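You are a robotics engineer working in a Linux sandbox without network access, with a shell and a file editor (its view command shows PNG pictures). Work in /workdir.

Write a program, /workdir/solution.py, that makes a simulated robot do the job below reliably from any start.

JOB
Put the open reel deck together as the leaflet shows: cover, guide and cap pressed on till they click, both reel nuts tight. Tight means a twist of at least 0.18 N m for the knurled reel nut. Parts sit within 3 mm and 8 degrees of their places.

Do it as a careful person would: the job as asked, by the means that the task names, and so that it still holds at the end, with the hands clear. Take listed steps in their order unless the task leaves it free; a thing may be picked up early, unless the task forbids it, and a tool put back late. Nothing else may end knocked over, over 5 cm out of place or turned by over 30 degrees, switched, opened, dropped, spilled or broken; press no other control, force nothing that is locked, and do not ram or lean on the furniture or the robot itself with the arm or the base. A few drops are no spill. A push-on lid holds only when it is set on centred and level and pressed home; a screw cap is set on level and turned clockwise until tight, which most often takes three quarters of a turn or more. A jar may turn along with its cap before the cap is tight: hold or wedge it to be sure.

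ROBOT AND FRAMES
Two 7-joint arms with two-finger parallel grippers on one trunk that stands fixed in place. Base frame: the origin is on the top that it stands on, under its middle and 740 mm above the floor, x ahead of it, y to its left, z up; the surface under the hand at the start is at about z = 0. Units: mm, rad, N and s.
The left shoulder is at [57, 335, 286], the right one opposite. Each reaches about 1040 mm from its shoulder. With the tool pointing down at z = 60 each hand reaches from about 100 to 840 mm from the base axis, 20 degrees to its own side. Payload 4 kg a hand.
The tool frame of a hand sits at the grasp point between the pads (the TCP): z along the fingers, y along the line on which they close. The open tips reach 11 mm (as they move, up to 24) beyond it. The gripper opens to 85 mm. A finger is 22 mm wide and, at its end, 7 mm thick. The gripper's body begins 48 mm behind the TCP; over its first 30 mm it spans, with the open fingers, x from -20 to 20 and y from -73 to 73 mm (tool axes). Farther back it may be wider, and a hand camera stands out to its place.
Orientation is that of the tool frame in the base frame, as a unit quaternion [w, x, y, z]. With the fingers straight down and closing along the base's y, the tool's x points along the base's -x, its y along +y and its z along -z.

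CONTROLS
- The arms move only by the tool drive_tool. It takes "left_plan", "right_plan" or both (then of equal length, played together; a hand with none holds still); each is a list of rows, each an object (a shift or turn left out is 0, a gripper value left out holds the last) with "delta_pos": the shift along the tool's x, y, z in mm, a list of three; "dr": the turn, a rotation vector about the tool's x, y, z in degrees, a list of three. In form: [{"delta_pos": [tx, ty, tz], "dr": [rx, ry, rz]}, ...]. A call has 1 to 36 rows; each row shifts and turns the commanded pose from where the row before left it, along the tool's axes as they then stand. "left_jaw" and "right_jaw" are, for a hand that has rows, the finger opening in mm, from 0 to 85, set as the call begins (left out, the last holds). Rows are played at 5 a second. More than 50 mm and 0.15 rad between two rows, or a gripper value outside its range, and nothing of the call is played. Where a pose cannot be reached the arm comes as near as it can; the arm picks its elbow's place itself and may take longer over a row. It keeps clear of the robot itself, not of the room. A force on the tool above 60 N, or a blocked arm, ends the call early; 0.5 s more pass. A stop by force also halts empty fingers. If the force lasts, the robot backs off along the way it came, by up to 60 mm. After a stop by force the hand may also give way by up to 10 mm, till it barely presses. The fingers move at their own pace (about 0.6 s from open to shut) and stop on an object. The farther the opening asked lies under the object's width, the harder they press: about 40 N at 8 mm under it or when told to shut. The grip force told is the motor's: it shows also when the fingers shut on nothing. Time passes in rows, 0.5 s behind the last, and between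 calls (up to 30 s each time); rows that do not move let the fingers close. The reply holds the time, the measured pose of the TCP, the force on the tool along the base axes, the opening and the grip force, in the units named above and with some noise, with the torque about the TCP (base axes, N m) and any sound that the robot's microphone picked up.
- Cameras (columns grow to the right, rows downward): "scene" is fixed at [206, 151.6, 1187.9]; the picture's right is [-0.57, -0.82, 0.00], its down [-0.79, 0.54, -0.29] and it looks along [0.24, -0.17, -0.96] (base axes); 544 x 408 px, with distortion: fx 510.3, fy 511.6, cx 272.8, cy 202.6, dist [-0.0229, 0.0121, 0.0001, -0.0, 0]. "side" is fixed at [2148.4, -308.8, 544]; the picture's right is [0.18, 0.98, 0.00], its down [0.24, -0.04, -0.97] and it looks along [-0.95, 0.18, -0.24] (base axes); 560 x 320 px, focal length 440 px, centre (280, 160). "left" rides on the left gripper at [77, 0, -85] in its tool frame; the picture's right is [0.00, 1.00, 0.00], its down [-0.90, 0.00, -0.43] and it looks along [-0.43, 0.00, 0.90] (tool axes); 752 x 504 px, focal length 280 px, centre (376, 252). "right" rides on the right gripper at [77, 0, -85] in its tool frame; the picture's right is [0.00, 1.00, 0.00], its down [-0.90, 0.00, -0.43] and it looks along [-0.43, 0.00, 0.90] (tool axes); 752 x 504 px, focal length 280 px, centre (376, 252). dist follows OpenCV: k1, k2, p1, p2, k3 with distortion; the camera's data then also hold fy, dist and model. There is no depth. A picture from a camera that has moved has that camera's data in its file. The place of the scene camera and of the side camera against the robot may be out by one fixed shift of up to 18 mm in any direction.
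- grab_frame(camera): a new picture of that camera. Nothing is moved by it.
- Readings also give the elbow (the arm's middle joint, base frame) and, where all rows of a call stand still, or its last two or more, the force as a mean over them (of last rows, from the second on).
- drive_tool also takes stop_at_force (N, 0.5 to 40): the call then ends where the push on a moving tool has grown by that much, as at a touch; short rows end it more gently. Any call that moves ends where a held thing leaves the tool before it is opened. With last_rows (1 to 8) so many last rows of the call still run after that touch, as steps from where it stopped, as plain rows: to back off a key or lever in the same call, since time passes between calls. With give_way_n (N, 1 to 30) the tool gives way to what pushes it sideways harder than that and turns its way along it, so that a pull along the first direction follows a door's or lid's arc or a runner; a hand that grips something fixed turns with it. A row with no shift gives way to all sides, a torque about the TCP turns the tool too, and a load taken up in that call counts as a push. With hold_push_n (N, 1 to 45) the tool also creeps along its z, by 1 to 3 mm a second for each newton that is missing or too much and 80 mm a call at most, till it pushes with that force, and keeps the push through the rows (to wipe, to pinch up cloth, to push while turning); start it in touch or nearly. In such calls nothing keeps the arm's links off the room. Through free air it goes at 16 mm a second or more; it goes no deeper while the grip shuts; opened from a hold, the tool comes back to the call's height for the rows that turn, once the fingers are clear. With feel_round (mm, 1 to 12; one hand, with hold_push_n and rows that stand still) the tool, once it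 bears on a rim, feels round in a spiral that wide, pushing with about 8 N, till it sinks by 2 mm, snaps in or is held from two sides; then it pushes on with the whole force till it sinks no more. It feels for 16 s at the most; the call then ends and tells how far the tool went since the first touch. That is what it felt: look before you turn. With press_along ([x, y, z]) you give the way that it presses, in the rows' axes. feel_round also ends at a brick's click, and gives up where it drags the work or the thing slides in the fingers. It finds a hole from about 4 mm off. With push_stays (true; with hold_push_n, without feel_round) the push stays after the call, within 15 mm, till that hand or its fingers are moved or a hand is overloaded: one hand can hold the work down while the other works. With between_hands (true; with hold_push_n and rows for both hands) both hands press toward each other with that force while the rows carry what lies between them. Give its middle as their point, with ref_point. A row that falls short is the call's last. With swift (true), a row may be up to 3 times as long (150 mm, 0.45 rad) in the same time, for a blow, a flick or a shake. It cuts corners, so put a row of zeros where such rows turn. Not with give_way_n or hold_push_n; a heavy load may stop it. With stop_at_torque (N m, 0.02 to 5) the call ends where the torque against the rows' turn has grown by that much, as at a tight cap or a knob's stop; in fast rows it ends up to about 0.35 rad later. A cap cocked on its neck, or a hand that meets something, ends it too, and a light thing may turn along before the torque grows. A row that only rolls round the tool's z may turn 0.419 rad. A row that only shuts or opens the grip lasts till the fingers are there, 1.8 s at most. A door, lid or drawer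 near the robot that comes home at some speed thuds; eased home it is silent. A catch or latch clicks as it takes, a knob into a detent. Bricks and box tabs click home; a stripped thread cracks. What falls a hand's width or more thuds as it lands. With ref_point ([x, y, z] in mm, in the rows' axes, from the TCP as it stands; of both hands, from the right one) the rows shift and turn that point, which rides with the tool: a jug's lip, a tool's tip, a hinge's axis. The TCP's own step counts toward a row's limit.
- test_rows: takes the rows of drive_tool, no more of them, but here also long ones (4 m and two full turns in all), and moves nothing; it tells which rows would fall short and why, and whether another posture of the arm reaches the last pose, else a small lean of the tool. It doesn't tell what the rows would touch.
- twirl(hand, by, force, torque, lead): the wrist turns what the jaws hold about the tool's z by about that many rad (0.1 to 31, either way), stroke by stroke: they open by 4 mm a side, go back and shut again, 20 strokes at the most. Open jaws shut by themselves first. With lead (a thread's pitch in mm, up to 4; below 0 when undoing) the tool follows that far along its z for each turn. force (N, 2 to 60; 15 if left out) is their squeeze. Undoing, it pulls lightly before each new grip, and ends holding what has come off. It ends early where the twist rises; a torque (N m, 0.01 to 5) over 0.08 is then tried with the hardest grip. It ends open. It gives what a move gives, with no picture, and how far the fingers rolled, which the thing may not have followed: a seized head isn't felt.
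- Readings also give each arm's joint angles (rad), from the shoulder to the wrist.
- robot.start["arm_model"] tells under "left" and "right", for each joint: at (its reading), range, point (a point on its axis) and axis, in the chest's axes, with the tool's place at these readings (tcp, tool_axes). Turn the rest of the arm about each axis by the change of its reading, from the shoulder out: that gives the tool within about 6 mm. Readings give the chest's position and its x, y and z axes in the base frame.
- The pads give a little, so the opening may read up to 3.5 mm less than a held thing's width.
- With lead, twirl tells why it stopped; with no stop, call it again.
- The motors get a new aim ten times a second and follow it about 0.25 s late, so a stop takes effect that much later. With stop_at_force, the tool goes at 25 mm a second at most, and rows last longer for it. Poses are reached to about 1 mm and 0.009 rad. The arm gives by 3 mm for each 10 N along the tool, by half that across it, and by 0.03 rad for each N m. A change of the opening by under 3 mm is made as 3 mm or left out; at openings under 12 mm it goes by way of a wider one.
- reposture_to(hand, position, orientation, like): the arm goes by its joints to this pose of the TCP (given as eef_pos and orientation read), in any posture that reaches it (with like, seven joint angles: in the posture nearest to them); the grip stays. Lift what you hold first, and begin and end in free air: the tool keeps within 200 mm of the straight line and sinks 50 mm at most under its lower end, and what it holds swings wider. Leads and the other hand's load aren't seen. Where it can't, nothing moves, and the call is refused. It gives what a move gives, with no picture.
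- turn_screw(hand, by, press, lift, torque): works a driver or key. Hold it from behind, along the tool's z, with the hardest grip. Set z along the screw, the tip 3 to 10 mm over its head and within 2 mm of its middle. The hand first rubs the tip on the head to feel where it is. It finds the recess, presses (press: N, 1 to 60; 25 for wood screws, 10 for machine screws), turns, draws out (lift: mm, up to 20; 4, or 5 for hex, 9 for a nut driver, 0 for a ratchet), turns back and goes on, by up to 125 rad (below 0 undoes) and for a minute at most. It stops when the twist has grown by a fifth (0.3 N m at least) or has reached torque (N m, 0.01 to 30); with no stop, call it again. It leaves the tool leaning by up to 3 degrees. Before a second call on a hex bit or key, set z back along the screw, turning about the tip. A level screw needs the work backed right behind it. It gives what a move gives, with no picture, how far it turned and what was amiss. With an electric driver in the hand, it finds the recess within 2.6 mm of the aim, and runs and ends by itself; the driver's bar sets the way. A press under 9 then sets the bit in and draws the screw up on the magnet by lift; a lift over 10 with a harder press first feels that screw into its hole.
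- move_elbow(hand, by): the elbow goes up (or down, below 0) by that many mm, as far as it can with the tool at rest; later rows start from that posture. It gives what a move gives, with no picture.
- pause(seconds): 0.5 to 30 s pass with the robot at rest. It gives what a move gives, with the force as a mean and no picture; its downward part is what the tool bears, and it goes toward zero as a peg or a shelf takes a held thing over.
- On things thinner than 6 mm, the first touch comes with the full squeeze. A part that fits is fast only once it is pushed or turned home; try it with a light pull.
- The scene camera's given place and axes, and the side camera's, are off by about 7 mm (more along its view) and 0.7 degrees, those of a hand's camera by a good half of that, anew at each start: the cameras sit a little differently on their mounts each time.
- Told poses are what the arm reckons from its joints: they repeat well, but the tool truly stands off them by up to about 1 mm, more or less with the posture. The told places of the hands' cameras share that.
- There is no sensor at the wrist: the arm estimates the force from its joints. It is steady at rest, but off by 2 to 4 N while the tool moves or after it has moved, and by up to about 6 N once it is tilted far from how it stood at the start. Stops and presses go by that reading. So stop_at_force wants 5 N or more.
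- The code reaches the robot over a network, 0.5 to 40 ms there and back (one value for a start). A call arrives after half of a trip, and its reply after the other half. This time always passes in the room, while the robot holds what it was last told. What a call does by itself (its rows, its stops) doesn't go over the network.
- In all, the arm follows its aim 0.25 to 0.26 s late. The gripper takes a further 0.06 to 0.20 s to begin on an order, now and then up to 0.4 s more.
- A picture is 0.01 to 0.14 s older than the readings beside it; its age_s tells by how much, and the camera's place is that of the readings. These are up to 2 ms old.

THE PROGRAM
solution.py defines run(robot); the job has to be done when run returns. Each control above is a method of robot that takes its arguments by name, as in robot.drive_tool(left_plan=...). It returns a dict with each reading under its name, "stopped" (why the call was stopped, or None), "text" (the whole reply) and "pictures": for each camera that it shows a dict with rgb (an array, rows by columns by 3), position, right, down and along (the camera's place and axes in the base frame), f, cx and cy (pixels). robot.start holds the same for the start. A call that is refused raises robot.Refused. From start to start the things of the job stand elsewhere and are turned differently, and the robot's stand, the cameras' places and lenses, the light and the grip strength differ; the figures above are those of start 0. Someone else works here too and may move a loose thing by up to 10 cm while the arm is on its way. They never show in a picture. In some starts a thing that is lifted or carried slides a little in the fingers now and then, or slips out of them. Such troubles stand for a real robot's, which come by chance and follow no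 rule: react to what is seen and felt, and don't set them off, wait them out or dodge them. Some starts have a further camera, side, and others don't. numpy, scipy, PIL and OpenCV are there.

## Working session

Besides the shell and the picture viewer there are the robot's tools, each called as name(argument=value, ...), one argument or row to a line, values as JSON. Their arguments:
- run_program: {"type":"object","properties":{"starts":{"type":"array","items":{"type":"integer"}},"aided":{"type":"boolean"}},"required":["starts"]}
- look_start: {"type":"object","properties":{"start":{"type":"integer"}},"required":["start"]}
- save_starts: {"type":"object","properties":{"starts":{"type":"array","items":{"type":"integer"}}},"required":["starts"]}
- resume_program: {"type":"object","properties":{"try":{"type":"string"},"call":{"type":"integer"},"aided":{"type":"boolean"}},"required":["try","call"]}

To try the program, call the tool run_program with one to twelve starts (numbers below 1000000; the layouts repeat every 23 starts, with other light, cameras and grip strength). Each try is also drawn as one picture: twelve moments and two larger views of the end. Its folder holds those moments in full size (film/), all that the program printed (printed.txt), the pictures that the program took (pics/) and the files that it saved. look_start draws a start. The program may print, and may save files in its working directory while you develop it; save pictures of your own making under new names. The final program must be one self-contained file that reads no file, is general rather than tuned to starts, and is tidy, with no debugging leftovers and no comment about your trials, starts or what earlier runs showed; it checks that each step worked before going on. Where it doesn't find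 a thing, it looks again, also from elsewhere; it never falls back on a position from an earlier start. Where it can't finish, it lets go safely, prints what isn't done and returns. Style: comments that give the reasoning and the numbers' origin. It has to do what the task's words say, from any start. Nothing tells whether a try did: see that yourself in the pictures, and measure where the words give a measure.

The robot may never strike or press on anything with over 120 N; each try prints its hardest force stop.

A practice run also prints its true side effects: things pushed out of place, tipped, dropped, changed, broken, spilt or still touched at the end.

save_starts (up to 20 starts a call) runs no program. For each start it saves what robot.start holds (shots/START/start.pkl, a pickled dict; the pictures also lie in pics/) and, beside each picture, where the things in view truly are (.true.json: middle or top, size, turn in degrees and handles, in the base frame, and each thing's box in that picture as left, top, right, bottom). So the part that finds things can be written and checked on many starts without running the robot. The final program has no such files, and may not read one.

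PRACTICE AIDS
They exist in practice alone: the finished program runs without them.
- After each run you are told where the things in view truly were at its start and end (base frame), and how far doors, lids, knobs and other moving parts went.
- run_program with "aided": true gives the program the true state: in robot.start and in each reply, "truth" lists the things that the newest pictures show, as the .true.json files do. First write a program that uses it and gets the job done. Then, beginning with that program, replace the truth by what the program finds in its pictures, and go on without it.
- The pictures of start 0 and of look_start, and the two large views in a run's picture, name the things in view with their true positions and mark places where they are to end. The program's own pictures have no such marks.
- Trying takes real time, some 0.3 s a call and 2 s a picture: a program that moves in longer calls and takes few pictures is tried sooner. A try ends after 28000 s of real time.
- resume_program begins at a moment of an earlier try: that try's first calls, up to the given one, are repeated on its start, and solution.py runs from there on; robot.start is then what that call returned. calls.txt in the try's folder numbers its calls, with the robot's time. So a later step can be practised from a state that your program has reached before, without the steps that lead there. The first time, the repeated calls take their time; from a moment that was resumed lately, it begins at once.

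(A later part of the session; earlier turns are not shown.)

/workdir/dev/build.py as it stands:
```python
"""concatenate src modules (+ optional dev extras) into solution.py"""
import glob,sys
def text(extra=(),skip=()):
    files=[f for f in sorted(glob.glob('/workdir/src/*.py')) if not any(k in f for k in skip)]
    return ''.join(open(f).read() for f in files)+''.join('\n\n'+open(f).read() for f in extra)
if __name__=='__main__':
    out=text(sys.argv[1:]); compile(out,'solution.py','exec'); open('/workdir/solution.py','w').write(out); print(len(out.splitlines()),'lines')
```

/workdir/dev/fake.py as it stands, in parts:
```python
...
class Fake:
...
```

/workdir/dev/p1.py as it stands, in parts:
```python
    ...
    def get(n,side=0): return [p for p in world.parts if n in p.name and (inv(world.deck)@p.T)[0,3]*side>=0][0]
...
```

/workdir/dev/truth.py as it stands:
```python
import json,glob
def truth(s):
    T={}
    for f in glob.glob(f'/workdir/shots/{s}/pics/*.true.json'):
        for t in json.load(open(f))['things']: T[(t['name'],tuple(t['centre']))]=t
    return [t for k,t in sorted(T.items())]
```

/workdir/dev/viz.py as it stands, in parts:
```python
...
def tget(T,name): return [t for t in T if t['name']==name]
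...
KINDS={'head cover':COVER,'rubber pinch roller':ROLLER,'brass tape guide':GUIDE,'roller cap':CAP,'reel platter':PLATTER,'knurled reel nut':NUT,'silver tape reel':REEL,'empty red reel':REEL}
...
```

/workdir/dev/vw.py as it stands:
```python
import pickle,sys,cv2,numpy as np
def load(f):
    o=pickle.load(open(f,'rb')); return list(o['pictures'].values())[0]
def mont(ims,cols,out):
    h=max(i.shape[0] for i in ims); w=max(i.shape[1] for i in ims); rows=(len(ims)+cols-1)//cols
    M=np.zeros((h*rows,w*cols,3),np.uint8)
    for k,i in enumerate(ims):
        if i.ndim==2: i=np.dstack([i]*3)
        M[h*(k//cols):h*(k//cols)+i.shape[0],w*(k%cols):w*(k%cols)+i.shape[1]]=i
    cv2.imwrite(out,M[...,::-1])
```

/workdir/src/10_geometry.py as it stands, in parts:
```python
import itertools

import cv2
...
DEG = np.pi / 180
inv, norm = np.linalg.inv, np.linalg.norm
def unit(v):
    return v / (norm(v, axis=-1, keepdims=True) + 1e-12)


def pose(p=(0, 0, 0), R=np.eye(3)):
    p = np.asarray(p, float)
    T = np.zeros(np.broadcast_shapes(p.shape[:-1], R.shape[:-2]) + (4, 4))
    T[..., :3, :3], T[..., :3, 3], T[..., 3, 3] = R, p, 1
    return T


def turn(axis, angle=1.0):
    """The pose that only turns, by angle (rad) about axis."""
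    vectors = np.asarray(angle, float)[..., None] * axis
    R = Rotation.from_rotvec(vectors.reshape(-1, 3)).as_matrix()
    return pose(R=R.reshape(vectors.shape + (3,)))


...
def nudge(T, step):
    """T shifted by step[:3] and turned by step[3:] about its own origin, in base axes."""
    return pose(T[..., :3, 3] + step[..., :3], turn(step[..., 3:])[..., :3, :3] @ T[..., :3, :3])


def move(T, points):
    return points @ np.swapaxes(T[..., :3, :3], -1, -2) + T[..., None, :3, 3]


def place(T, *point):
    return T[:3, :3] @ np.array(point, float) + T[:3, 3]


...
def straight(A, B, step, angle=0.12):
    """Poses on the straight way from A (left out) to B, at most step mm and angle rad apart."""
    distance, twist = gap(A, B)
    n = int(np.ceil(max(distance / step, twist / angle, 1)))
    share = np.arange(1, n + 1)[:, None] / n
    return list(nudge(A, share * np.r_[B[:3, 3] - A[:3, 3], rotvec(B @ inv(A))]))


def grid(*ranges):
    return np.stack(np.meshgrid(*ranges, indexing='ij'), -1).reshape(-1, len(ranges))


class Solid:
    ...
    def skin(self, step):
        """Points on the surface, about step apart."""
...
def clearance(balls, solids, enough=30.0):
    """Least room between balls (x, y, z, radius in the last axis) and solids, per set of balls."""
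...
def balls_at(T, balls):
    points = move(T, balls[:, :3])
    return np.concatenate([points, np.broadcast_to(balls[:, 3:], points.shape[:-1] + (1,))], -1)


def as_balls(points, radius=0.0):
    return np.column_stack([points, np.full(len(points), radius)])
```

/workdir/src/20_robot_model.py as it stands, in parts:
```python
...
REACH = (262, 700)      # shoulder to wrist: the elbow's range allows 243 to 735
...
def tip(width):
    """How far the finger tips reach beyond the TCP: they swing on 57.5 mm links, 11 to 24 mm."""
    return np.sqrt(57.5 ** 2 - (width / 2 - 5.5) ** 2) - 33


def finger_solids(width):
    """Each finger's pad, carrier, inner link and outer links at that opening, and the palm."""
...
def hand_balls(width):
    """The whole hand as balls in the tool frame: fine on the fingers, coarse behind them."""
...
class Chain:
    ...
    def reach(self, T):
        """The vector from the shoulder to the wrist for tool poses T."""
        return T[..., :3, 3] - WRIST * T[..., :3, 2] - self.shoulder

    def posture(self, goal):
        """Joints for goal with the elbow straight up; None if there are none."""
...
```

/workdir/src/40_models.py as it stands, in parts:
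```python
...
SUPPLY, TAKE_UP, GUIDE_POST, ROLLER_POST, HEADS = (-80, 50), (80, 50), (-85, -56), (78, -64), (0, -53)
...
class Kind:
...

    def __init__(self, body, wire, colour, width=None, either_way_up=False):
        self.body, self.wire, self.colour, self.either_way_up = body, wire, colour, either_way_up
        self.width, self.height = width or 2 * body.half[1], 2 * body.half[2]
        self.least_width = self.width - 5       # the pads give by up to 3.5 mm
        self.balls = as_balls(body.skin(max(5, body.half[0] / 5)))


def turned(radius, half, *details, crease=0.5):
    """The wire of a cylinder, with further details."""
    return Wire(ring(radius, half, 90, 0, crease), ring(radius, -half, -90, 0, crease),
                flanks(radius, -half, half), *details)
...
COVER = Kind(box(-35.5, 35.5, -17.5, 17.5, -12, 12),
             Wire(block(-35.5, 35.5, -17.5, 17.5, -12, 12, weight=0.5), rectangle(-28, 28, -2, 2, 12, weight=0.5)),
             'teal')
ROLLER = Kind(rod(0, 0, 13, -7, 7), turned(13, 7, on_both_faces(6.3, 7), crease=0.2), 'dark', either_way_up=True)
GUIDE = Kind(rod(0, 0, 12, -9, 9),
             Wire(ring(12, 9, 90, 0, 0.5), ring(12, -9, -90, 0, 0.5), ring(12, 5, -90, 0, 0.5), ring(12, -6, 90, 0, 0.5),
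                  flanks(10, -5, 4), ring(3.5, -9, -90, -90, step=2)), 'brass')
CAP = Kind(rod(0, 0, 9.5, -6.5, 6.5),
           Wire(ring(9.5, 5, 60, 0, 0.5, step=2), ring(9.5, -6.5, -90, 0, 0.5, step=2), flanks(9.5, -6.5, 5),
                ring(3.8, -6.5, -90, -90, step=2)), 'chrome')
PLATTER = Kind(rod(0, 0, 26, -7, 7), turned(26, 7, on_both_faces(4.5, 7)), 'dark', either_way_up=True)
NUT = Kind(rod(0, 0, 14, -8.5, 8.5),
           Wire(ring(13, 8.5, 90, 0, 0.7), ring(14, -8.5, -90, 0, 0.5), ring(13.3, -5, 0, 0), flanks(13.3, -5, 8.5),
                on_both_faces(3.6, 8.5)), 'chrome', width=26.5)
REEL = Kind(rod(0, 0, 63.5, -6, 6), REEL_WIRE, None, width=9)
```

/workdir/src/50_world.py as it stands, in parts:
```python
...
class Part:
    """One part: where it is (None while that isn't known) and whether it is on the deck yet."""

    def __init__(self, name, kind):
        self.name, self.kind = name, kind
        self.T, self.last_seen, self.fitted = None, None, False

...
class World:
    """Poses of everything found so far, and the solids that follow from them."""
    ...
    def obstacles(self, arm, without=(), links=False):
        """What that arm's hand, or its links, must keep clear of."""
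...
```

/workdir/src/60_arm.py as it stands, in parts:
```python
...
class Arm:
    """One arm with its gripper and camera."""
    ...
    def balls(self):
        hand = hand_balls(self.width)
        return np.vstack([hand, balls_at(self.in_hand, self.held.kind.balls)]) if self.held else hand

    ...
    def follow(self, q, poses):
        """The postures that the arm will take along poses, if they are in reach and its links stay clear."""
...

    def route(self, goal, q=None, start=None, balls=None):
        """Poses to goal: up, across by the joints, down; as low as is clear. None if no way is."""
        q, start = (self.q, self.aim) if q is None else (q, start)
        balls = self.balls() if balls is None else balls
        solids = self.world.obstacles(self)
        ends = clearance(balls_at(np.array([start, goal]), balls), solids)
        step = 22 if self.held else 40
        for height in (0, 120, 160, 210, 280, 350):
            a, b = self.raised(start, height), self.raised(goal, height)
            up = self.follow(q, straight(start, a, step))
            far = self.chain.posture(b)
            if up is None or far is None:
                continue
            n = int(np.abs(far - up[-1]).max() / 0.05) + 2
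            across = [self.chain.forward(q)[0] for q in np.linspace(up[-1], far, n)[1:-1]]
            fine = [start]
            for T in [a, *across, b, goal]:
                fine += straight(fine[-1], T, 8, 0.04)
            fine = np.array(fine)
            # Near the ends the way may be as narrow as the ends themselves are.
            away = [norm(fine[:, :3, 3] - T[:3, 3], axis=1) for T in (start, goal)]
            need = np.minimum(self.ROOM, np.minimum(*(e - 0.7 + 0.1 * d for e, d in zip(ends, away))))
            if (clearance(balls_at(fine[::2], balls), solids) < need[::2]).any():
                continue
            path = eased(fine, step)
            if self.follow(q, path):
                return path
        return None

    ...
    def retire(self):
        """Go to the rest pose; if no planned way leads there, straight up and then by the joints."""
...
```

run_program(
  starts=[11],
  aided=true,
)

```text
start 11: the program crashed; ended at 204 s after 87 calls; force stops 0; side effects: none; picture: runs/012_start11/film.png
truly, at the start (base frame, mm): open reel deck middle [474.0, -2.0, 53.0], turned 42.0 degrees; reel platter middle [341.0, -318.0, 16.0], turned 74.0 degrees; silver tape reel middle [206.0, -148.0, 50.0], turned 24.0 degrees; reel platter middle [834.0, 284.0, 7.0], turned 69.0 degrees; empty red reel middle [644.0, 277.0, 50.0], turned 64.0 degrees; rubber pinch roller middle [661.0, 372.0, 16.0], turned -28.0 degrees; knurled reel nut middle [204.0, -245.0, 18.0], turned 5.0 degrees; knurled reel nut middle [735.0, 207.0, 18.0], turned -38.0 degrees; roller cap middle [289.0, -426.0, 7.0], turned 132.0 degrees; brass tape guide middle [253.0, -403.0, 9.0], turned 157.0 degrees; head cover middle [594.0, 195.0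, 21.0], turned 170.0 degrees; blue synth lead middle [624.0, 533.0, 2.0]; green synth lead middle [656.0, 566.0, 2.0]; white synth lead middle [689.0, 598.0, 2.0]; reel board middle [258.0, -202.0, 27.0], turned 44.0 degrees; blue synth plug middle [697.0, 442.0, 7.0], turned 45.0 degrees
truly, at the end (base frame, mm): open reel deck middle [474.0, -2.0, 53.0], turned 42.0 degrees; reel platter middle [341.0, -318.0, 16.0], turned 74.0 degrees; silver tape reel middle [206.0, -148.0, 50.0], turned 24.0 degrees; reel platter middle [834.0, 284.0, 7.0], turned 69.0 degrees; empty red reel middle [644.0, 277.0, 50.0], turned 79.0 degrees; rubber pinch roller middle [576.0, 0.0, 77.0], turned -107.0 degrees; knurled reel nut middle [204.0, -245.0, 18.0], turned 5.0 degrees; knurled reel nut middle [735.0, 207.0, 18.0], turned -38.0 degrees; roller cap middle [289.0, -426.0, 7.0], turned 132.0 degrees; brass tape guide middle [253.0, -403.0, 9.0], turned 157.0 degrees; head cover middle [511.0, -43.0, 80.0], turned -138.0 degrees; blue synth lead middle [624.0, 533.0, 2.0]; reel deck leaflet middle [253.0, 232.0, 133.0], turned 51.0 degrees; green synth lead middle [656.0, 566.0, 2.0]
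787
  gripped:  F [0.1 0.5 1.4] T [-0.04, 0.1, -0.12] w 34.8 t 138 | None | []
  lifted:  F [-0.6 -0.4  0. ] T [0.17, -0.12, -0.2] w 34.8 t 140 | None | []
  hover: part [ -0.2 -53.3  33.3] tilt [0.1 0.4] F [-0.3  0.1  0. ] T [-0.12, 0.06, -0.05] w 34.8 t 150 | None | []
  down: part [ -0.1 -53.2  11.9] tilt [0.2 0.3] F [-1.9  2.2  5.8] T [-0.27, 0.01, -0.17] w 34.8 t 153 | None | []
  feel: part [ -0.1 -53.2  11.9] tilt [0.2 0.3] F [-1.9  2.2  5.8] T [-0.27, 0.01, -0.17] w 34.8 t 153 | None | []
  push 10: part [ -0.1 -53.4  11.8] tilt [0.2 0.3] F [-3.8  3.7 10.8] T [-0.23, 0.09, -0.16] w 34.8 t 155 | None | []
  push 20: part [  0.  -53.5  11.6] tilt [0.1 0.4] F [-6.8  6.5 20.3] T [-0.2, 0.13, -0.24] w 34.8 t 157 | None | []
  push 30: part [ -0.1 -52.9  10.7] tilt [0.2 0.3] F [-8.5  8.4 28.7] T [-0.04, 0.3, -0.21] w 34.8 t 159 | None | ['heard: snap']
  push 40: part [ -0.1 -52.9  10.6] tilt [0.2 0.4] F [-12.   11.4  39.6] T [0.03, 0.37, -0.21] w 34.8 t 162 | None | []
  opened: part [ -0.1 -52.8  10.7] tilt [0.2 0.4] F [-0.5  1.7  1.1] T [-0.32, -0.03, -0.16] w 48.9 t 163 | None | []
  truth [  0.6 -52.1  10.7] -138.0 0
rubber pinch roller left
  clear 13.82939158466938 5.119107384441368
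  gripped:  F [-0.4  1.5 -0.5] T [-0.24, -0.04, 0.0] w 25.2 t 178 | None | []
  lifted:  F [-0.5  0.6 -0.1] T [-0.21, -0.04, -0.19] w 25.2 t 180 | None | []
  hover: part [ 78.1 -64.8  35. ] tilt [0.1 0.6] F [-0.6  1.5  0.8] T [-0.41, -0.02, -0.12] w 25.2 t 190 | None | []
  down: part [ 78.  -64.6   7.4] tilt [0.1 0.6] F [-1.7  2.   6.4] T [-0.17, 0.07, -0.01] w 25.2 t 194 | None | []
  feel: part [ 78.  -64.6   7.4] tilt [0.1 0.6] F [-1.7  2.   6.4] T [-0.17, 0.07, -0.01] w 25.2 t 194 | None | []
  push 10: part [ 78.  -64.7   7.4] tilt [0.1 0.6] F [-2.7  2.8  9.5] T [-0.17, 0.09, -0.01] w 25.2 t 196 | None | []
  opened: part [ 77.9 -64.5   7.4] tilt [0.2 0.5] F [-0.3  1.1  1.8] T [-0.24, -0.03, -0.01] w 40.5 t 198 | None | []
  truth [ 77.7 -63.9   7.8] -107.0 0
brass tape guide right
Traceback (most recent call last):
  File "solution.py", line 1004, in run
    try: job(world,*j)
         ~~~^^^^^^^^^^
  File "solution.py", line 966, in job
    _,G,P,c,c2=best; print('  clear',c,c2)
    ^^^^^^^^^^
TypeError: cannot unpack non-iterable NoneType object
```

```bash
cd /workdir && head -8 runs/012_start11/printed.txt; python3 - <<'EOF'
import sys; sys.path.insert(0,'dev')
from vw import mont
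import cv2
ims=[cv2.imread(f'runs/012_start11/{n}.png')[...,::-1] for n in ('coverleft_hover','coverleft_home','rollerleft_hover','rollerleft_home')]
mont(ims,2,'v/a.png')
EOF
```

```text
leaflet 0.66626953292679
right deck [475.3  -2.9  68.5] [ 0.  -0.  42.1] 0.953340402969247 [-4.1 -0.6 -1. ] [ 0. -0.  0.]
left deck [475.5  -4.9  69.3] [-0.1  0.1 42.2] 0.855249745158002 [-3.7 -0.1 -0.9] [-0.1  0.3 -0.4]
head cover left
  clear -5.566917904566957 3.4999999999999787
  gripped:  F [0.1 0.5 1.4] T [-0.04, 0.1, -0.12] w 34.8 t 138 | None | []
  lifted:  F [-0.6 -0.4  0. ] T [0.17, -0.12, -0.2] w 34.8 t 140 | None | []
  hover: part [ -0.2 -53.3  33.3] tilt [0.1 0.4] F [-0.3  0.1  0. ] T [-0.12, 0.06, -0.05] w 34.8 t 150 | None | []
```

View /workdir/v/a.png

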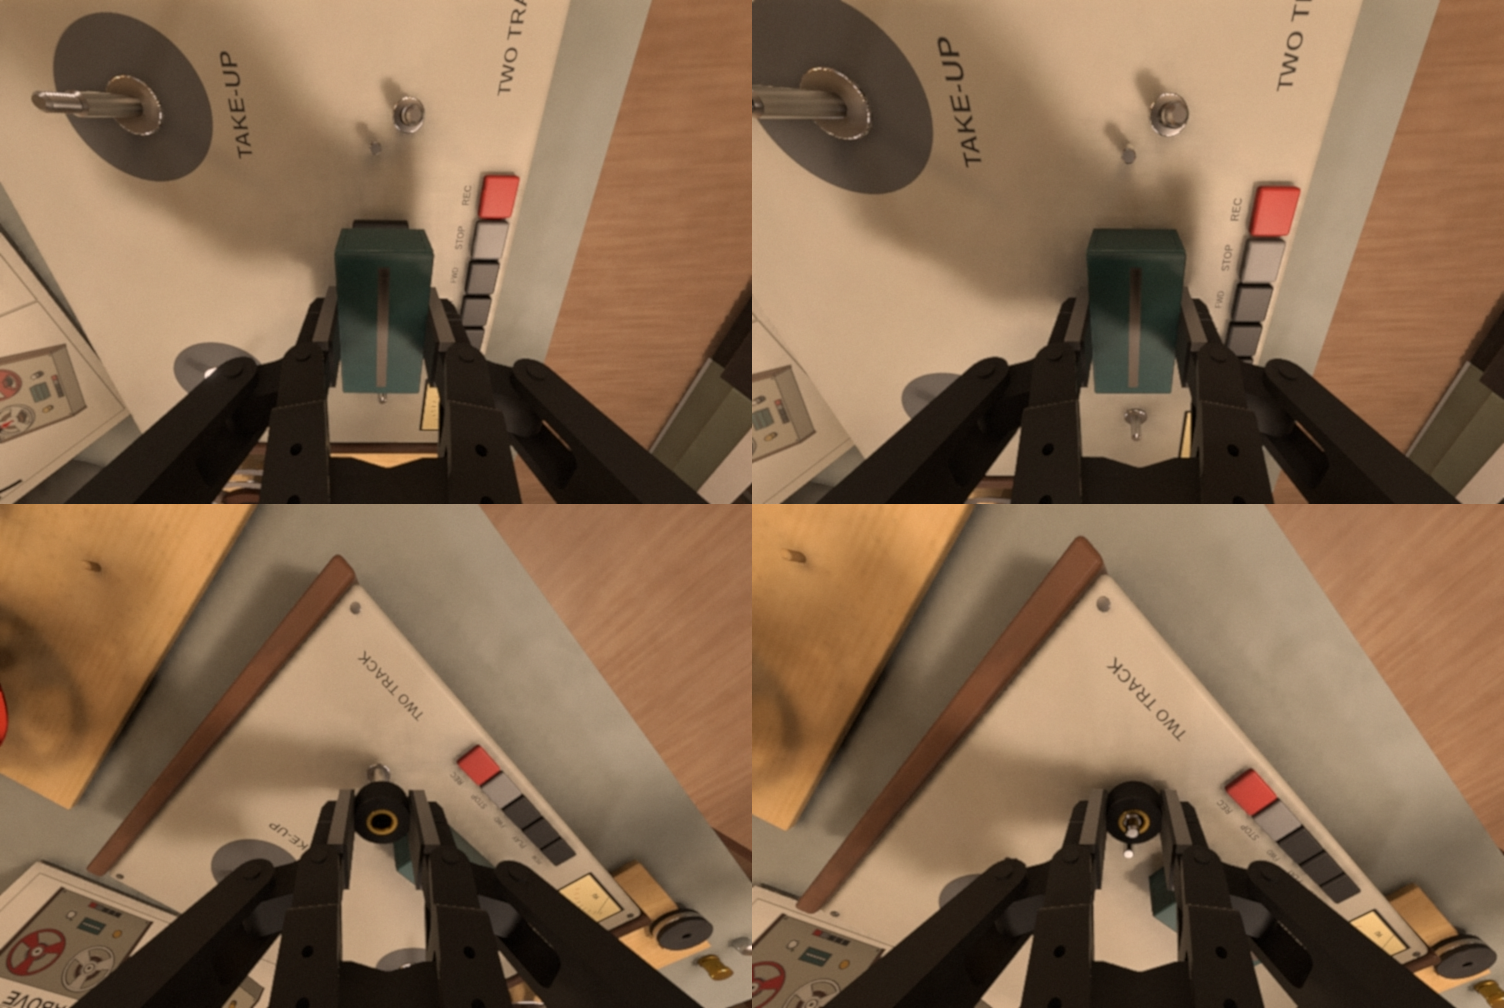

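```bash
cd /workdir && cat > src/75_planning.py <<'EOF'


# ---------------------------------------------------------------------------
# Choosing how to take a part and where to bring it. A grasp's pitch is the angle between the
# fingers and the part's axis. Costs are in no unit; 1 is about as bad as 15 degrees of pitch.
# ---------------------------------------------------------------------------

SEAT, UPRIGHT, LYING = 'seat', 'upright', 'lying'   # where to: its place, or the plate for a new grip
SPARE_SPOTS = [(0, 5), (0, 80), (122, -60), (-125, -45)]    # free plate, the last two even with the reels on
APPROACH = 45           # mm of straight way along the fingers, to a part and away from it
LEAST_ROOM = 1.8        # the hand stands within about 1 mm of where it is told


def grasps(kind):
    """The ways to hold a part: tool poses in its frame, widths, pitches and costs."""
    if kind is REEL:    # pinched at the rim, one finger in a window, the tips past the lower flange
        spin, side, pitch, height = (grid([30, 150, 270], [90, 270], [0, 15, -15, 30, -30], [1, 4.5, 8]) * (DEG, DEG, DEG, 1)).T
        pivot = turn(Z, spin) @ pose(58.5 * X + height[:, None] * Z) @ turn(Z, side)
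        width = np.full(len(spin), kind.width)
    else:
        spins = np.arange(0, 360, 15 if kind.body.is_round else 90)
        spin, pitch, height = (grid(spins, np.arange(-165, 181, 15), np.arange(-12, 19, 1.0)) * (DEG, DEG, 1)).T
        pivot = turn(Z, spin) @ pose(height[:, None] * Z)
        width = np.where((np.abs(np.sin(spin)) > 0.9) & (not kind.body.is_round), 2 * kind.body.half[0], kind.width)
    # The pivot lies 8 mm behind the tips; a pad is 22 mm wide. How much of the part's height is on it?
    along = np.linspace(-0.5, 0.5, 21) * kind.height - height[:, None]
    on_pad = (np.abs(along * np.sin(pitch)[:, None]) <= 11) & (-along * np.cos(pitch)[:, None] <= 8)
    bearing = on_pad.mean(1) * kind.height
    poses = pivot @ turn(Y, np.pi + pitch) @ pose((8 - tip(width))[:, None] * Z)
    cost = 0.5 * (min(kind.height, 17) - bearing).clip(0) + (width > kind.width)
    keep = (bearing >= 6) & (on_pad.sum(1) < 21) | on_pad.all(1) & (height > 4 - kind.height / 2) & (np.abs(height) < 5)
    return poses[keep], width[keep], np.abs(pitch[keep]) / DEG, cost[keep]


def jaw_balls(width, opening):
    """The hand, both open and shut on width."""
    return np.vstack([hand_balls(opening), as_balls(np.vstack([s.skin(7) for s in finger_solids(width)[::4]][:2]))])


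def crowding(poses, balls, solids):
    """The cost of the hand's nearness to things: inf where it would touch. What the tips stand
    just above is harmless, so the cost is taken with the hand 4 mm higher."""
    cost = np.full(len(poses), np.inf)
    for i in range(0, len(poses), 200):
        placed = balls_at(poses[i:i + 200], balls)
        free = np.flatnonzero(clearance(placed, solids, 8) > LEAST_ROOM)
        if len(free):
            cost[i + free] = 0.8 * (6 - clearance(placed[free] + (0, 0, 4, 0), solids, 6))
    return cost


def strain(arm, poses):
    """The cost of a pose near the ends of the reach, or with the hand far from upright."""
    out = norm(arm.chain.reach(poses), axis=-1)
    margin = np.minimum(out - REACH[0], REACH[1] + 10 - out)
    lean = np.arccos(np.clip(-poses[:, 2, 2], -1, 1)) / DEG
    return np.where((margin > 0) & (lean < 68), (25 - margin).clip(0) / 15 + lean / 30 + (lean - 45).clip(0) / 8, np.inf)


def backed_off(T, distance=APPROACH):
    return T @ pose(-distance * Z)


def lift_off(world, part, T):
    """Corner poses of the way up with a part: first out sideways if it lies under a reel."""
    aside = np.zeros(3)
    for reel in world.parts:
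        if reel.kind is REEL and reel is not part and reel.T is not None and reel.T[2, 3] > part.T[2, 3] + 15:
            points = move(part.T, part.kind.balls[:, :3]) - reel.T[:3, 3]
            under = REEL.body.half[0] + 6 - norm(points[:, :2], axis=1).min()
            aside += max(0, under) * unit((part.T[:3, 3] - reel.T[:3, 3]) * (1, 1, 0))
    first = [pose(5 * Z) @ T, pose(5 * Z + aside) @ T] if aside.any() else []
    return first + [pose(aside + (25 if part.kind is REEL else 45) * Z) @ T]


def through(start, corners, step):
    poses = [start]
    for corner in corners:
        poses += straight(poses[-1], corner, step)
    return poses[1:]


def placings(arm, part, grasp, goal):
    """The part's poses that serve goal, the hand holding it at grasp."""
    if goal == SEAT:
        return arm.deck @ part.seat.T @ turn(Z, np.array(part.kind.turns) * DEG)
    # Set down with the fingers' line level, so that the part doesn't drop from them.
    level = turn(Z, np.arctan2(grasp[0, 1], grasp[1, 1]))
    tilts = turn(Y, np.array([0] if goal == UPRIGHT else [90, -90]) * DEG) @ level
    poses = [pose((*spot, -move(R, part.kind.balls[:, :3])[:, 2].min())) @ turn(Z, np.arange(0, 360, 30) * DEG) @ R
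             for spot in SPARE_SPOTS for R in tilts]
    return arm.deck @ np.concatenate(poses)


def hover(part, goal):
    """The shift from where a part is put to where it waits: 8 mm over its post, or the plate."""
    return pose((8 + (part.seat.rise if goal == SEAT else 0)) * Z)


def choose_placing(arm, part, grasp, width, goal, q, start):
    """The best of placings to which the arm finds a way from start, with its cost; or None."""
    solids = arm.world.obstacles(arm, [part])
    poses = placings(arm, part, grasp, goal)
    tools = poses @ grasp
    cost = strain(arm, tools)
    hand, load = jaw_balls(width, part.kind.opening(width, tight=True)), balls_at(inv(grasp), part.kind.balls)
    if goal != SEAT:    # with room around it for the next grip
        cost += np.where(clearance(balls_at(pose(12 * Z) @ tools, load), solids) > 10, 0, np.inf)
    cost[np.isfinite(cost)] += crowding(tools[np.isfinite(cost)], hand, solids)
    cost -= 0.4 * (tools[:, :3, 0] * unit(arm.chain.reach(tools) * (1, 1, 0))).sum(1)   # the roll in mid range
    for i in np.argsort(cost)[:min(6, np.isfinite(cost).sum())]:
        over = pose(20 * Z) @ hover(part, goal) @ tools[i]
        way = np.array(through(over, [tools[i], backed_off(tools[i])], 15))
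        if np.isfinite(crowding(way, hand, solids)).all():
            route = arm.route(over, q, start, np.vstack([hand, load]), solids)
            postures = route and arm.follow(q, route + list(way))
            if postures:
                return poses[i], cost[i]
    return None


class Plan:
    """How one arm takes one part, and where to."""

    def __init__(self, arm, grasp, width, opening, goal, cost):
        self.arm, self.grasp, self.width, self.opening, self.goal, self.cost = arm, grasp, width, opening, goal, cost


def plan_pick(arm, part):
    """The cheapest plan for that arm whose whole way is clear; None if there is none."""
    kind, solids = part.kind, arm.world.obstacles(arm, [part])
    held_at, widths, pitches, costs = grasps(kind)
    tools = part.T @ held_at
    # A grip across the part's weight is only sure with the fingers' line near level, or square to the part.
    costs = costs + strain(arm, tools) + np.where(np.abs(tools[:, 2, 1]) < 0.7, np.abs(tools[:, 2, 1]), np.inf)
    lowest = np.min([place_z(tools, x, y, widths) for x in (-11, 11) for y in (-1, 1)], 0)
    costs[lowest < LEAST_ROOM] = np.inf
    options = []
    for goal, extra in ((SEAT, np.where(pitches <= kind.most_pitch, pitches / 15, np.inf)),
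                        (UPRIGHT, np.where(pitches <= 60, 8 + pitches / 30, np.inf)),
                        (LYING, np.where((pitches > 60) & (pitches <= 150), 16 + pitches / 30, np.inf))):
        options += [(costs[i] + extra[i] + 1.5 * tight, i, goal, tight, False)
                    for i in np.flatnonzero(np.isfinite(costs + extra)) for tight in (False, True)]
    heapq.heapify(options)
    hands, failures = {}, 0
    while options and failures < 40:
        cost, i, goal, tight, judged = heapq.heappop(options)
        T, opening = tools[i], kind.opening(widths[i], tight)
        if opening not in hands:
            hands[opening] = jaw_balls(widths[i], opening)
        if not judged:      # the dearer tests are made only when an option's turn has come
            cost += crowding(T[None], hands[opening], solids)[0]
            if np.isfinite(cost):
                heapq.heappush(options, (cost, i, goal, tight, True))
            continue
        inward, outward = straight(backed_off(T), T, 10), through(T, lift_off(arm.world, part, T), 10)
        if not np.isfinite(crowding(np.array(inward + outward), hands[opening], solids)).all():
            continue
        route = arm.route(backed_off(T), balls=hands[opening]) if arm.chain.posture(T) is not None else None
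        postures = route and arm.follow(arm.q, route + inward + outward)
        placing = postures and choose_placing(arm, part, held_at[i], widths[i], goal, postures[-1], outward[-1])
        if placing:
            return Plan(arm, held_at[i], widths[i], opening, goal, cost + placing[1])
        failures += bool(postures)
    return None


def place_z(tools, x, side, widths):
    corner = np.column_stack([np.full(len(widths), x), side * (widths / 2 + 7), tip(widths)])
    return (tools[:, 2, :3] * corner).sum(1) + tools[:, 2, 3]
EOF
python3 - <<'EOF'
import re
p='/workdir/src/10_geometry.py'; s=open(p).read(); s=s.replace('import itertools\n','import heapq\n'); open(p,'w').write(s)
p='/workdir/src/60_arm.py'; s=open(p).read()
s=s.replace("def route(self, goal, q=None, start=None, balls=None):","def route(self, goal, q=None, start=None, balls=None, solids=None):")
s=s.replace("        solids = self.world.obstacles(self)\n        ends =","        solids = solids or self.world.obstacles(self)\n        ends =")
open(p,'w').write(s)
p='/workdir/src/40_models.py'; s=open(p).read()
s=s.replace('''    def __init__(self, body, wire, colour, width=None, either_way_up=False):
        self.body, self.wire, self.colour, self.either_way_up = body, wire, colour, either_way_up
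''','''    def __init__(self, body, wire, colour, width=None, either_way_up=False, most_pitch=45, turns=range(0, 360, 15)):
        self.body, self.wire, self.colour, self.either_way_up = body, wire, colour, either_way_up
        self.most_pitch, self.turns = most_pitch, turns
''')
s=s.replace('''        self.balls = as_balls(body.skin(max(5, body.half[0] / 5)))
''','''        self.balls = as_balls(body.skin(max(5, body.half[0] / 5)))

    def opening(self, width, tight):
        """The opening at which the fingers pass a part of that width; a reel's window leaves little room."""
        return min(85, width + (7 if tight or self is REEL else 16))
''')
s=s.replace("             'teal')","             'teal', most_pitch=15, turns=(0, 180))")
s=s.replace("'chrome', width=26.5)","'chrome', width=26.5, most_pitch=0)")
s=s.replace("None, width=9)","None, width=10, either_way_up=True, most_pitch=30, turns=(0, 120, 240))")
s+='''

class Seat:
    """A part's place on the deck: on which post, its underside how high, and the push it needs."""

    def __init__(self, kind, at, level, post_top, clicks=False):
        self.T, self.at = pose((*at, level + kind.height / 2)), at
        self.rise, self.clicks = post_top - level, clicks


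# The leaflet's steps, in its order.
STEPS = [('head cover', COVER, Seat(COVER, HEADS, 0, 15, clicks=True)),
         ('pinch roller', ROLLER, Seat(ROLLER, ROLLER_POST, 1.5, 22.5)),
         ('tape guide', GUIDE, Seat(GUIDE, GUIDE_POST, 1.5, 14, clicks=True)),
         ('roller cap', CAP, Seat(CAP, ROLLER_POST, 16, 22.5, clicks=True)),
         ('supply platter', PLATTER, Seat(PLATTER, SUPPLY, 2, 38)),
         ('take-up platter', PLATTER, Seat(PLATTER, TAKE_UP, 2, 38)),
         ('silver reel', REEL, Seat(REEL, SUPPLY, 16, 38)),
         ('red reel', REEL, Seat(REEL, TAKE_UP, 16, 38)),
         ('supply nut', NUT, Seat(NUT, SUPPLY, 28, 38)),
         ('take-up nut', NUT, Seat(NUT, TAKE_UP, 28, 38))]
'''
open(p,'w').write(s)
p='/workdir/src/50_world.py'; s=open(p).read()
s=s.replace('''    def __init__(self, name, kind):
        self.name, self.kind = name, kind''','''    def __init__(self, name, kind, seat):
        self.name, self.kind, self.seat = name, kind, seat''')
open(p,'w').write(s)
EOF
cat > dev/tworld.py <<'EOF'
def tilted_pose(t,boards):
    """full pose from a truth record; the tilt's direction from the nearest board edge"""
    T=pose(t['centre'])@turn(Z,t.get('yaw',0)*DEG); a=t.get('tilt',0)*DEG
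    if a<0.03: return T
    if a>3: return T@turn(X,np.pi)
    B=min(boards,key=lambda B:norm(B[:2,3]-T[:2,3])); l=place(inv(B),*t['centre'])
    out=B[:3,0]*np.sign(l[0]) if abs(l[0])-95>abs(l[1])-155 else B[:3,1]*np.sign(l[1])
    return nudge(T,np.r_[0,0,0,np.cross(Z,out)*a])
def truth_world(world,TT):
    d=[t for t in TT if t['name']=='open reel deck'][0]; D=pose((*d['centre'][:2],68))@turn(Z,d['yaw']*DEG)@pose((0,-1.5,0))
    world.boards=[]
    for n,a in (('silver tape reel',20),('empty red reel',-20)):
        t=[t for t in TT if t['name']==n][0]; world.boards.append(pose((*t['centre'][:2],0))@turn(Z,(t['yaw']+a)*DEG)@pose((0,-75,0)))
    world.parts=[Part(*s) for s in STEPS]
    for p in world.parts:
        c=[t for t in TT if KINDS.get(t['name']) is p.kind]
        if p.kind is REEL: c=[t for t in c if p.name.split()[0] in t['name']]
        c.sort(key=lambda t:place(inv(D),*t['centre'])[0]*p.seat.at[0])
        p.T=tilted_pose(c[-1],world.boards) if c else None
    return D
EOF
cat > dev/t13.py <<'EOF'
exec(open('/workdir/dev/viz.py').read()); exec(open('/workdir/dev/fake.py').read()); exec(open('/workdir/dev/tworld.py').read())
ALL=pickle.load(open('dev/alltruth.pkl','rb'))
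for s in map(int,sys.argv[1:]):
    r=Fake(s); TT=ALL[s]; t0=time.time()
    world=World(); world.arms=[Arm(r,h,world) for h in ('right','left')]
    for arm in world.arms: arm.retire()
    world.deck=truth_world(world,TT); L=tget(TT,'reel deck leaflet')
    world.leaflet=pose((*L[0]['centre'][:2],0))@turn(Z,L[0]['yaw']*DEG) if L else world.deck@pose((0,330,-68))
    for a in world.arms: a.deck=world.deck
    out=[]
    for p in world.parts:
        if p.T is None: out.append(p.name+' ?'); continue
        txt=''
        for k in range(4):
            t=time.time()
            arms=sorted(world.arms,key=lambda a:-a.chain.shoulder[1]*(p.T[1,3]-world.deck[1,3]))
            pl=plan_pick(arms[0],p)
            if pl is None or pl.goal!=SEAT: 
                p2=plan_pick(arms[1],p)
                if p2 and (pl is None or p2.cost<pl.cost): pl=p2
            if pl is None: txt+=' NONE'; break
            pitch=np.degrees(np.arccos(np.clip(-pl.grasp[2,2],-1,1))); T=p.T@pl.grasp
            txt+=f' {pl.arm.hand[0]}{pitch:.0f}/{np.degrees(np.arccos(np.clip(-T[2,2],-1,1))):.0f}'+('' if pl.goal==SEAT else pl.goal[0].upper())+f' c{pl.cost:.0f}'+(f' t{time.time()-t:.0f}' if time.time()-t>3 else '')
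            up=lift_off(world,p,T)[-1]; q=pl.arm.chain.posture(up)
            res=choose_placing(pl.arm,p,pl.grasp,pl.width,pl.goal,q,up) if q is not None else None
            if res is None: txt+=' (noplace)'; p.T=world.deck@p.seat.T; break
            p.T=res[0]
            if pl.goal==SEAT: break
        out.append(p.name.split()[-1]+txt)
    print(s,' | '.join(out),f'[{time.time()-t0:.0f}s]',flush=True)
EOF
python3 dev/t13.py 11 0 6
```

```text
11 cover l15/15 c7 | roller l0/0 c1 | guide r15/15 c4 | cap r15/15 c4 | platter r0/0 c1 | platter l15/15 c4 | reel r0/0 c-0 | reel l0/0 c-0 | nut l0/0 c1 t16 | nut l0/0 c1 [21s]
0 cover l15/15 c6 | roller l45/45 c9 | guide r45/45 c8 | cap r15/15 c6 | platter NONE | platter l30/15 c5 | reel r0/0 c-0 | reel l0/0 c-0 | nut r0/0 c3 | nut l0/0 c1 [65s]
6 cover l0/0 c4 | roller l15/15 c4 | guide r90/2L c21 t15 r90/0L c20 t7 r90/0L c20 t7 r90/0L c20 t7 | cap r0/0 c2 | platter r0/0 c1 | platter l15/15 c4 | reel r0/0 c-0 | reel l0/0 c-0 | nut r0/0 c1 | nut l15/15U c13 l0/0 c1 [44s]
```

```bash
cd /workdir && python3 -m cProfile -s cumtime dev/t13.py 11 | head -30; python3 - <<'EOF'
exec(open('/workdir/dev/viz.py').read()); exec(open('/workdir/dev/tworld.py').read())
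ALL=pickle.load(open('dev/alltruth.pkl','rb'))
for s in range(23):
    w=World(); D=truth_world(w,ALL[s]); out=[]
    for p in w.parts:
        if p.T is None or p.kind is REEL: continue
        for r in w.parts[6:8]:
            d=norm(p.T[:2,3]-r.T[:2,3])
            if d<63.5+p.kind.body.half[0]+5:
                az=np.degrees(np.arctan2(*(p.T[:2,3]-r.T[:2,3])[::-1])); out.append(f'{p.name.split()[-1]} d{d:.0f} az{az:.0f} at{p.T[:3,3]}')
    print(s,out)
EOF
```

```text
11 cover l15/15 c7 | roller l0/0 c1 | guide r15/15 c4 | cap r15/15 c4 | platter r0/0 c1 | platter l15/15 c4 | reel r0/0 c-0 | reel l0/0 c-0 | nut l0/0 c1 t17 | nut l0/0 c1 [23s]
         6816395 function calls (6801759 primitive calls) in 23.742 seconds

   Ordered by: cumulative time

   ncalls  tottime  percall  cumtime  percall filename:lineno(function)
    384/1    0.030    0.000   23.743   23.743 {built-in method builtins.exec}
        1    0.007    0.007   23.743   23.743 t13.py:1(<module>)
       11    0.043    0.004   21.627    1.966 <string>:1085(plan_pick)
      104    0.038    0.000   17.033    0.164 <string>:773(route)
     2714    1.620    0.001   16.831    0.006 <string>:134(clearance)
       61    0.008    0.000   14.111    0.231 <string>:1056(choose_placing)
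    31964   10.058    0.000   12.510    0.000 <string>:84(distance)
     1721    0.031    0.000    3.919    0.002 <string>:996(crowding)
   427105    3.282    0.000    3.282    0.000 {method 'reduce' of 'numpy.ufunc' objects}
      416    0.017    0.000    3.265    0.008 <string>:755(follow)
     5729    0.324    0.000    2.443    0.000 <string>:217(solve)
    31964    0.384    0.000    1.695    0.000 {built-in method builtins.sum}
       56    0.004    0.000    1.622    0.029 __init__.py:1(<module>)
   129103    0.065    0.000    1.452    0.000 {method 'max' of 'numpy.ndarray' objects}
   129103    0.037    0.000    1.387    0.000 _methods.py:41(_amax)
   108906    1.311    0.000    1.311    0.000 <string>:92(<genexpr>)
     8092    0.113    0.000    1.131    0.000 <string>:63(straight)
    35232    0.027    0.000    0.891    0.000 {method 'min' of 'numpy.ndarray' objects}
    28398    0.796    0.000    0.876    0.000 <string>:208(forward)
    35232    0.015    0.000    0.864    0.000 _methods.py:45(_amin)
    14891    0.221    0.000    0.753    0.000 numeric.py:1556(cross)
    15779    0.081    0.000    0.679    0.000 <string>:58(gap)
        1    0.000    0.000    0.625    0.625 <string>:1(<module>)
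    39611    0.058    0.000    0.621    0.000 <string>:54(rotvec)
0 ['platter d71 az-158 at[ 171. -179.   16.]']
1 ['platter d72 az106 at[586. 311.  16.]']
2 []
3 []
4 []
5 ['cover d102 az37 at[709. 337.  20.]']
6 ['nut d69 az71 at[ 269. -100.   18.]']
7 ['cover d95 az98 at[634. 393.  21.]', 'guide d54 az55 at[260. -86.  18.]']
8 ['cover d91 az110 at[601. 360.  21.]', 'nut d80 az-117 at[596. 202.  18.]']
9 ['platter d85 az95 at[655. 376.  16.]']
10 ['platter d76 az-84 at[ 219. -244.   16.]', 'platter d88 az3 at[750. 301.  16.]']
11 ['cover d96 az-121 at[594. 195.  21.]']
12 ['cover d89 az-104 at[633. 193.  21.]']
13 ['platter d65 az-125 at[ 119. -249.   16.]', 'nut d68 az93 at[ 153. -128.   18.]']
14 ['roller d79 az-126 at[607. 215.  16.]']
15 ['cover d89 az-179 at[127. 157.  21.]']
16 ['platter d83 az-162 at[ 119. -175.   16.]', 'platter d75 az105 at[635. 352.  16.]']
17 ['platter d81 az6 at[ 312. -120.   16.]']
18 ['cover d101 az32 at[759. 328.  20.]', 'platter d83 az-167 at[ 144. -188.   16.]']
19 ['platter d77 az176 at[ 152. -124.   16.]']
20 []
21 ['cover d72 az85 at[660. 351.  21.]']
22 ['nut d65 az82 at[221. -85.  18.]']
```

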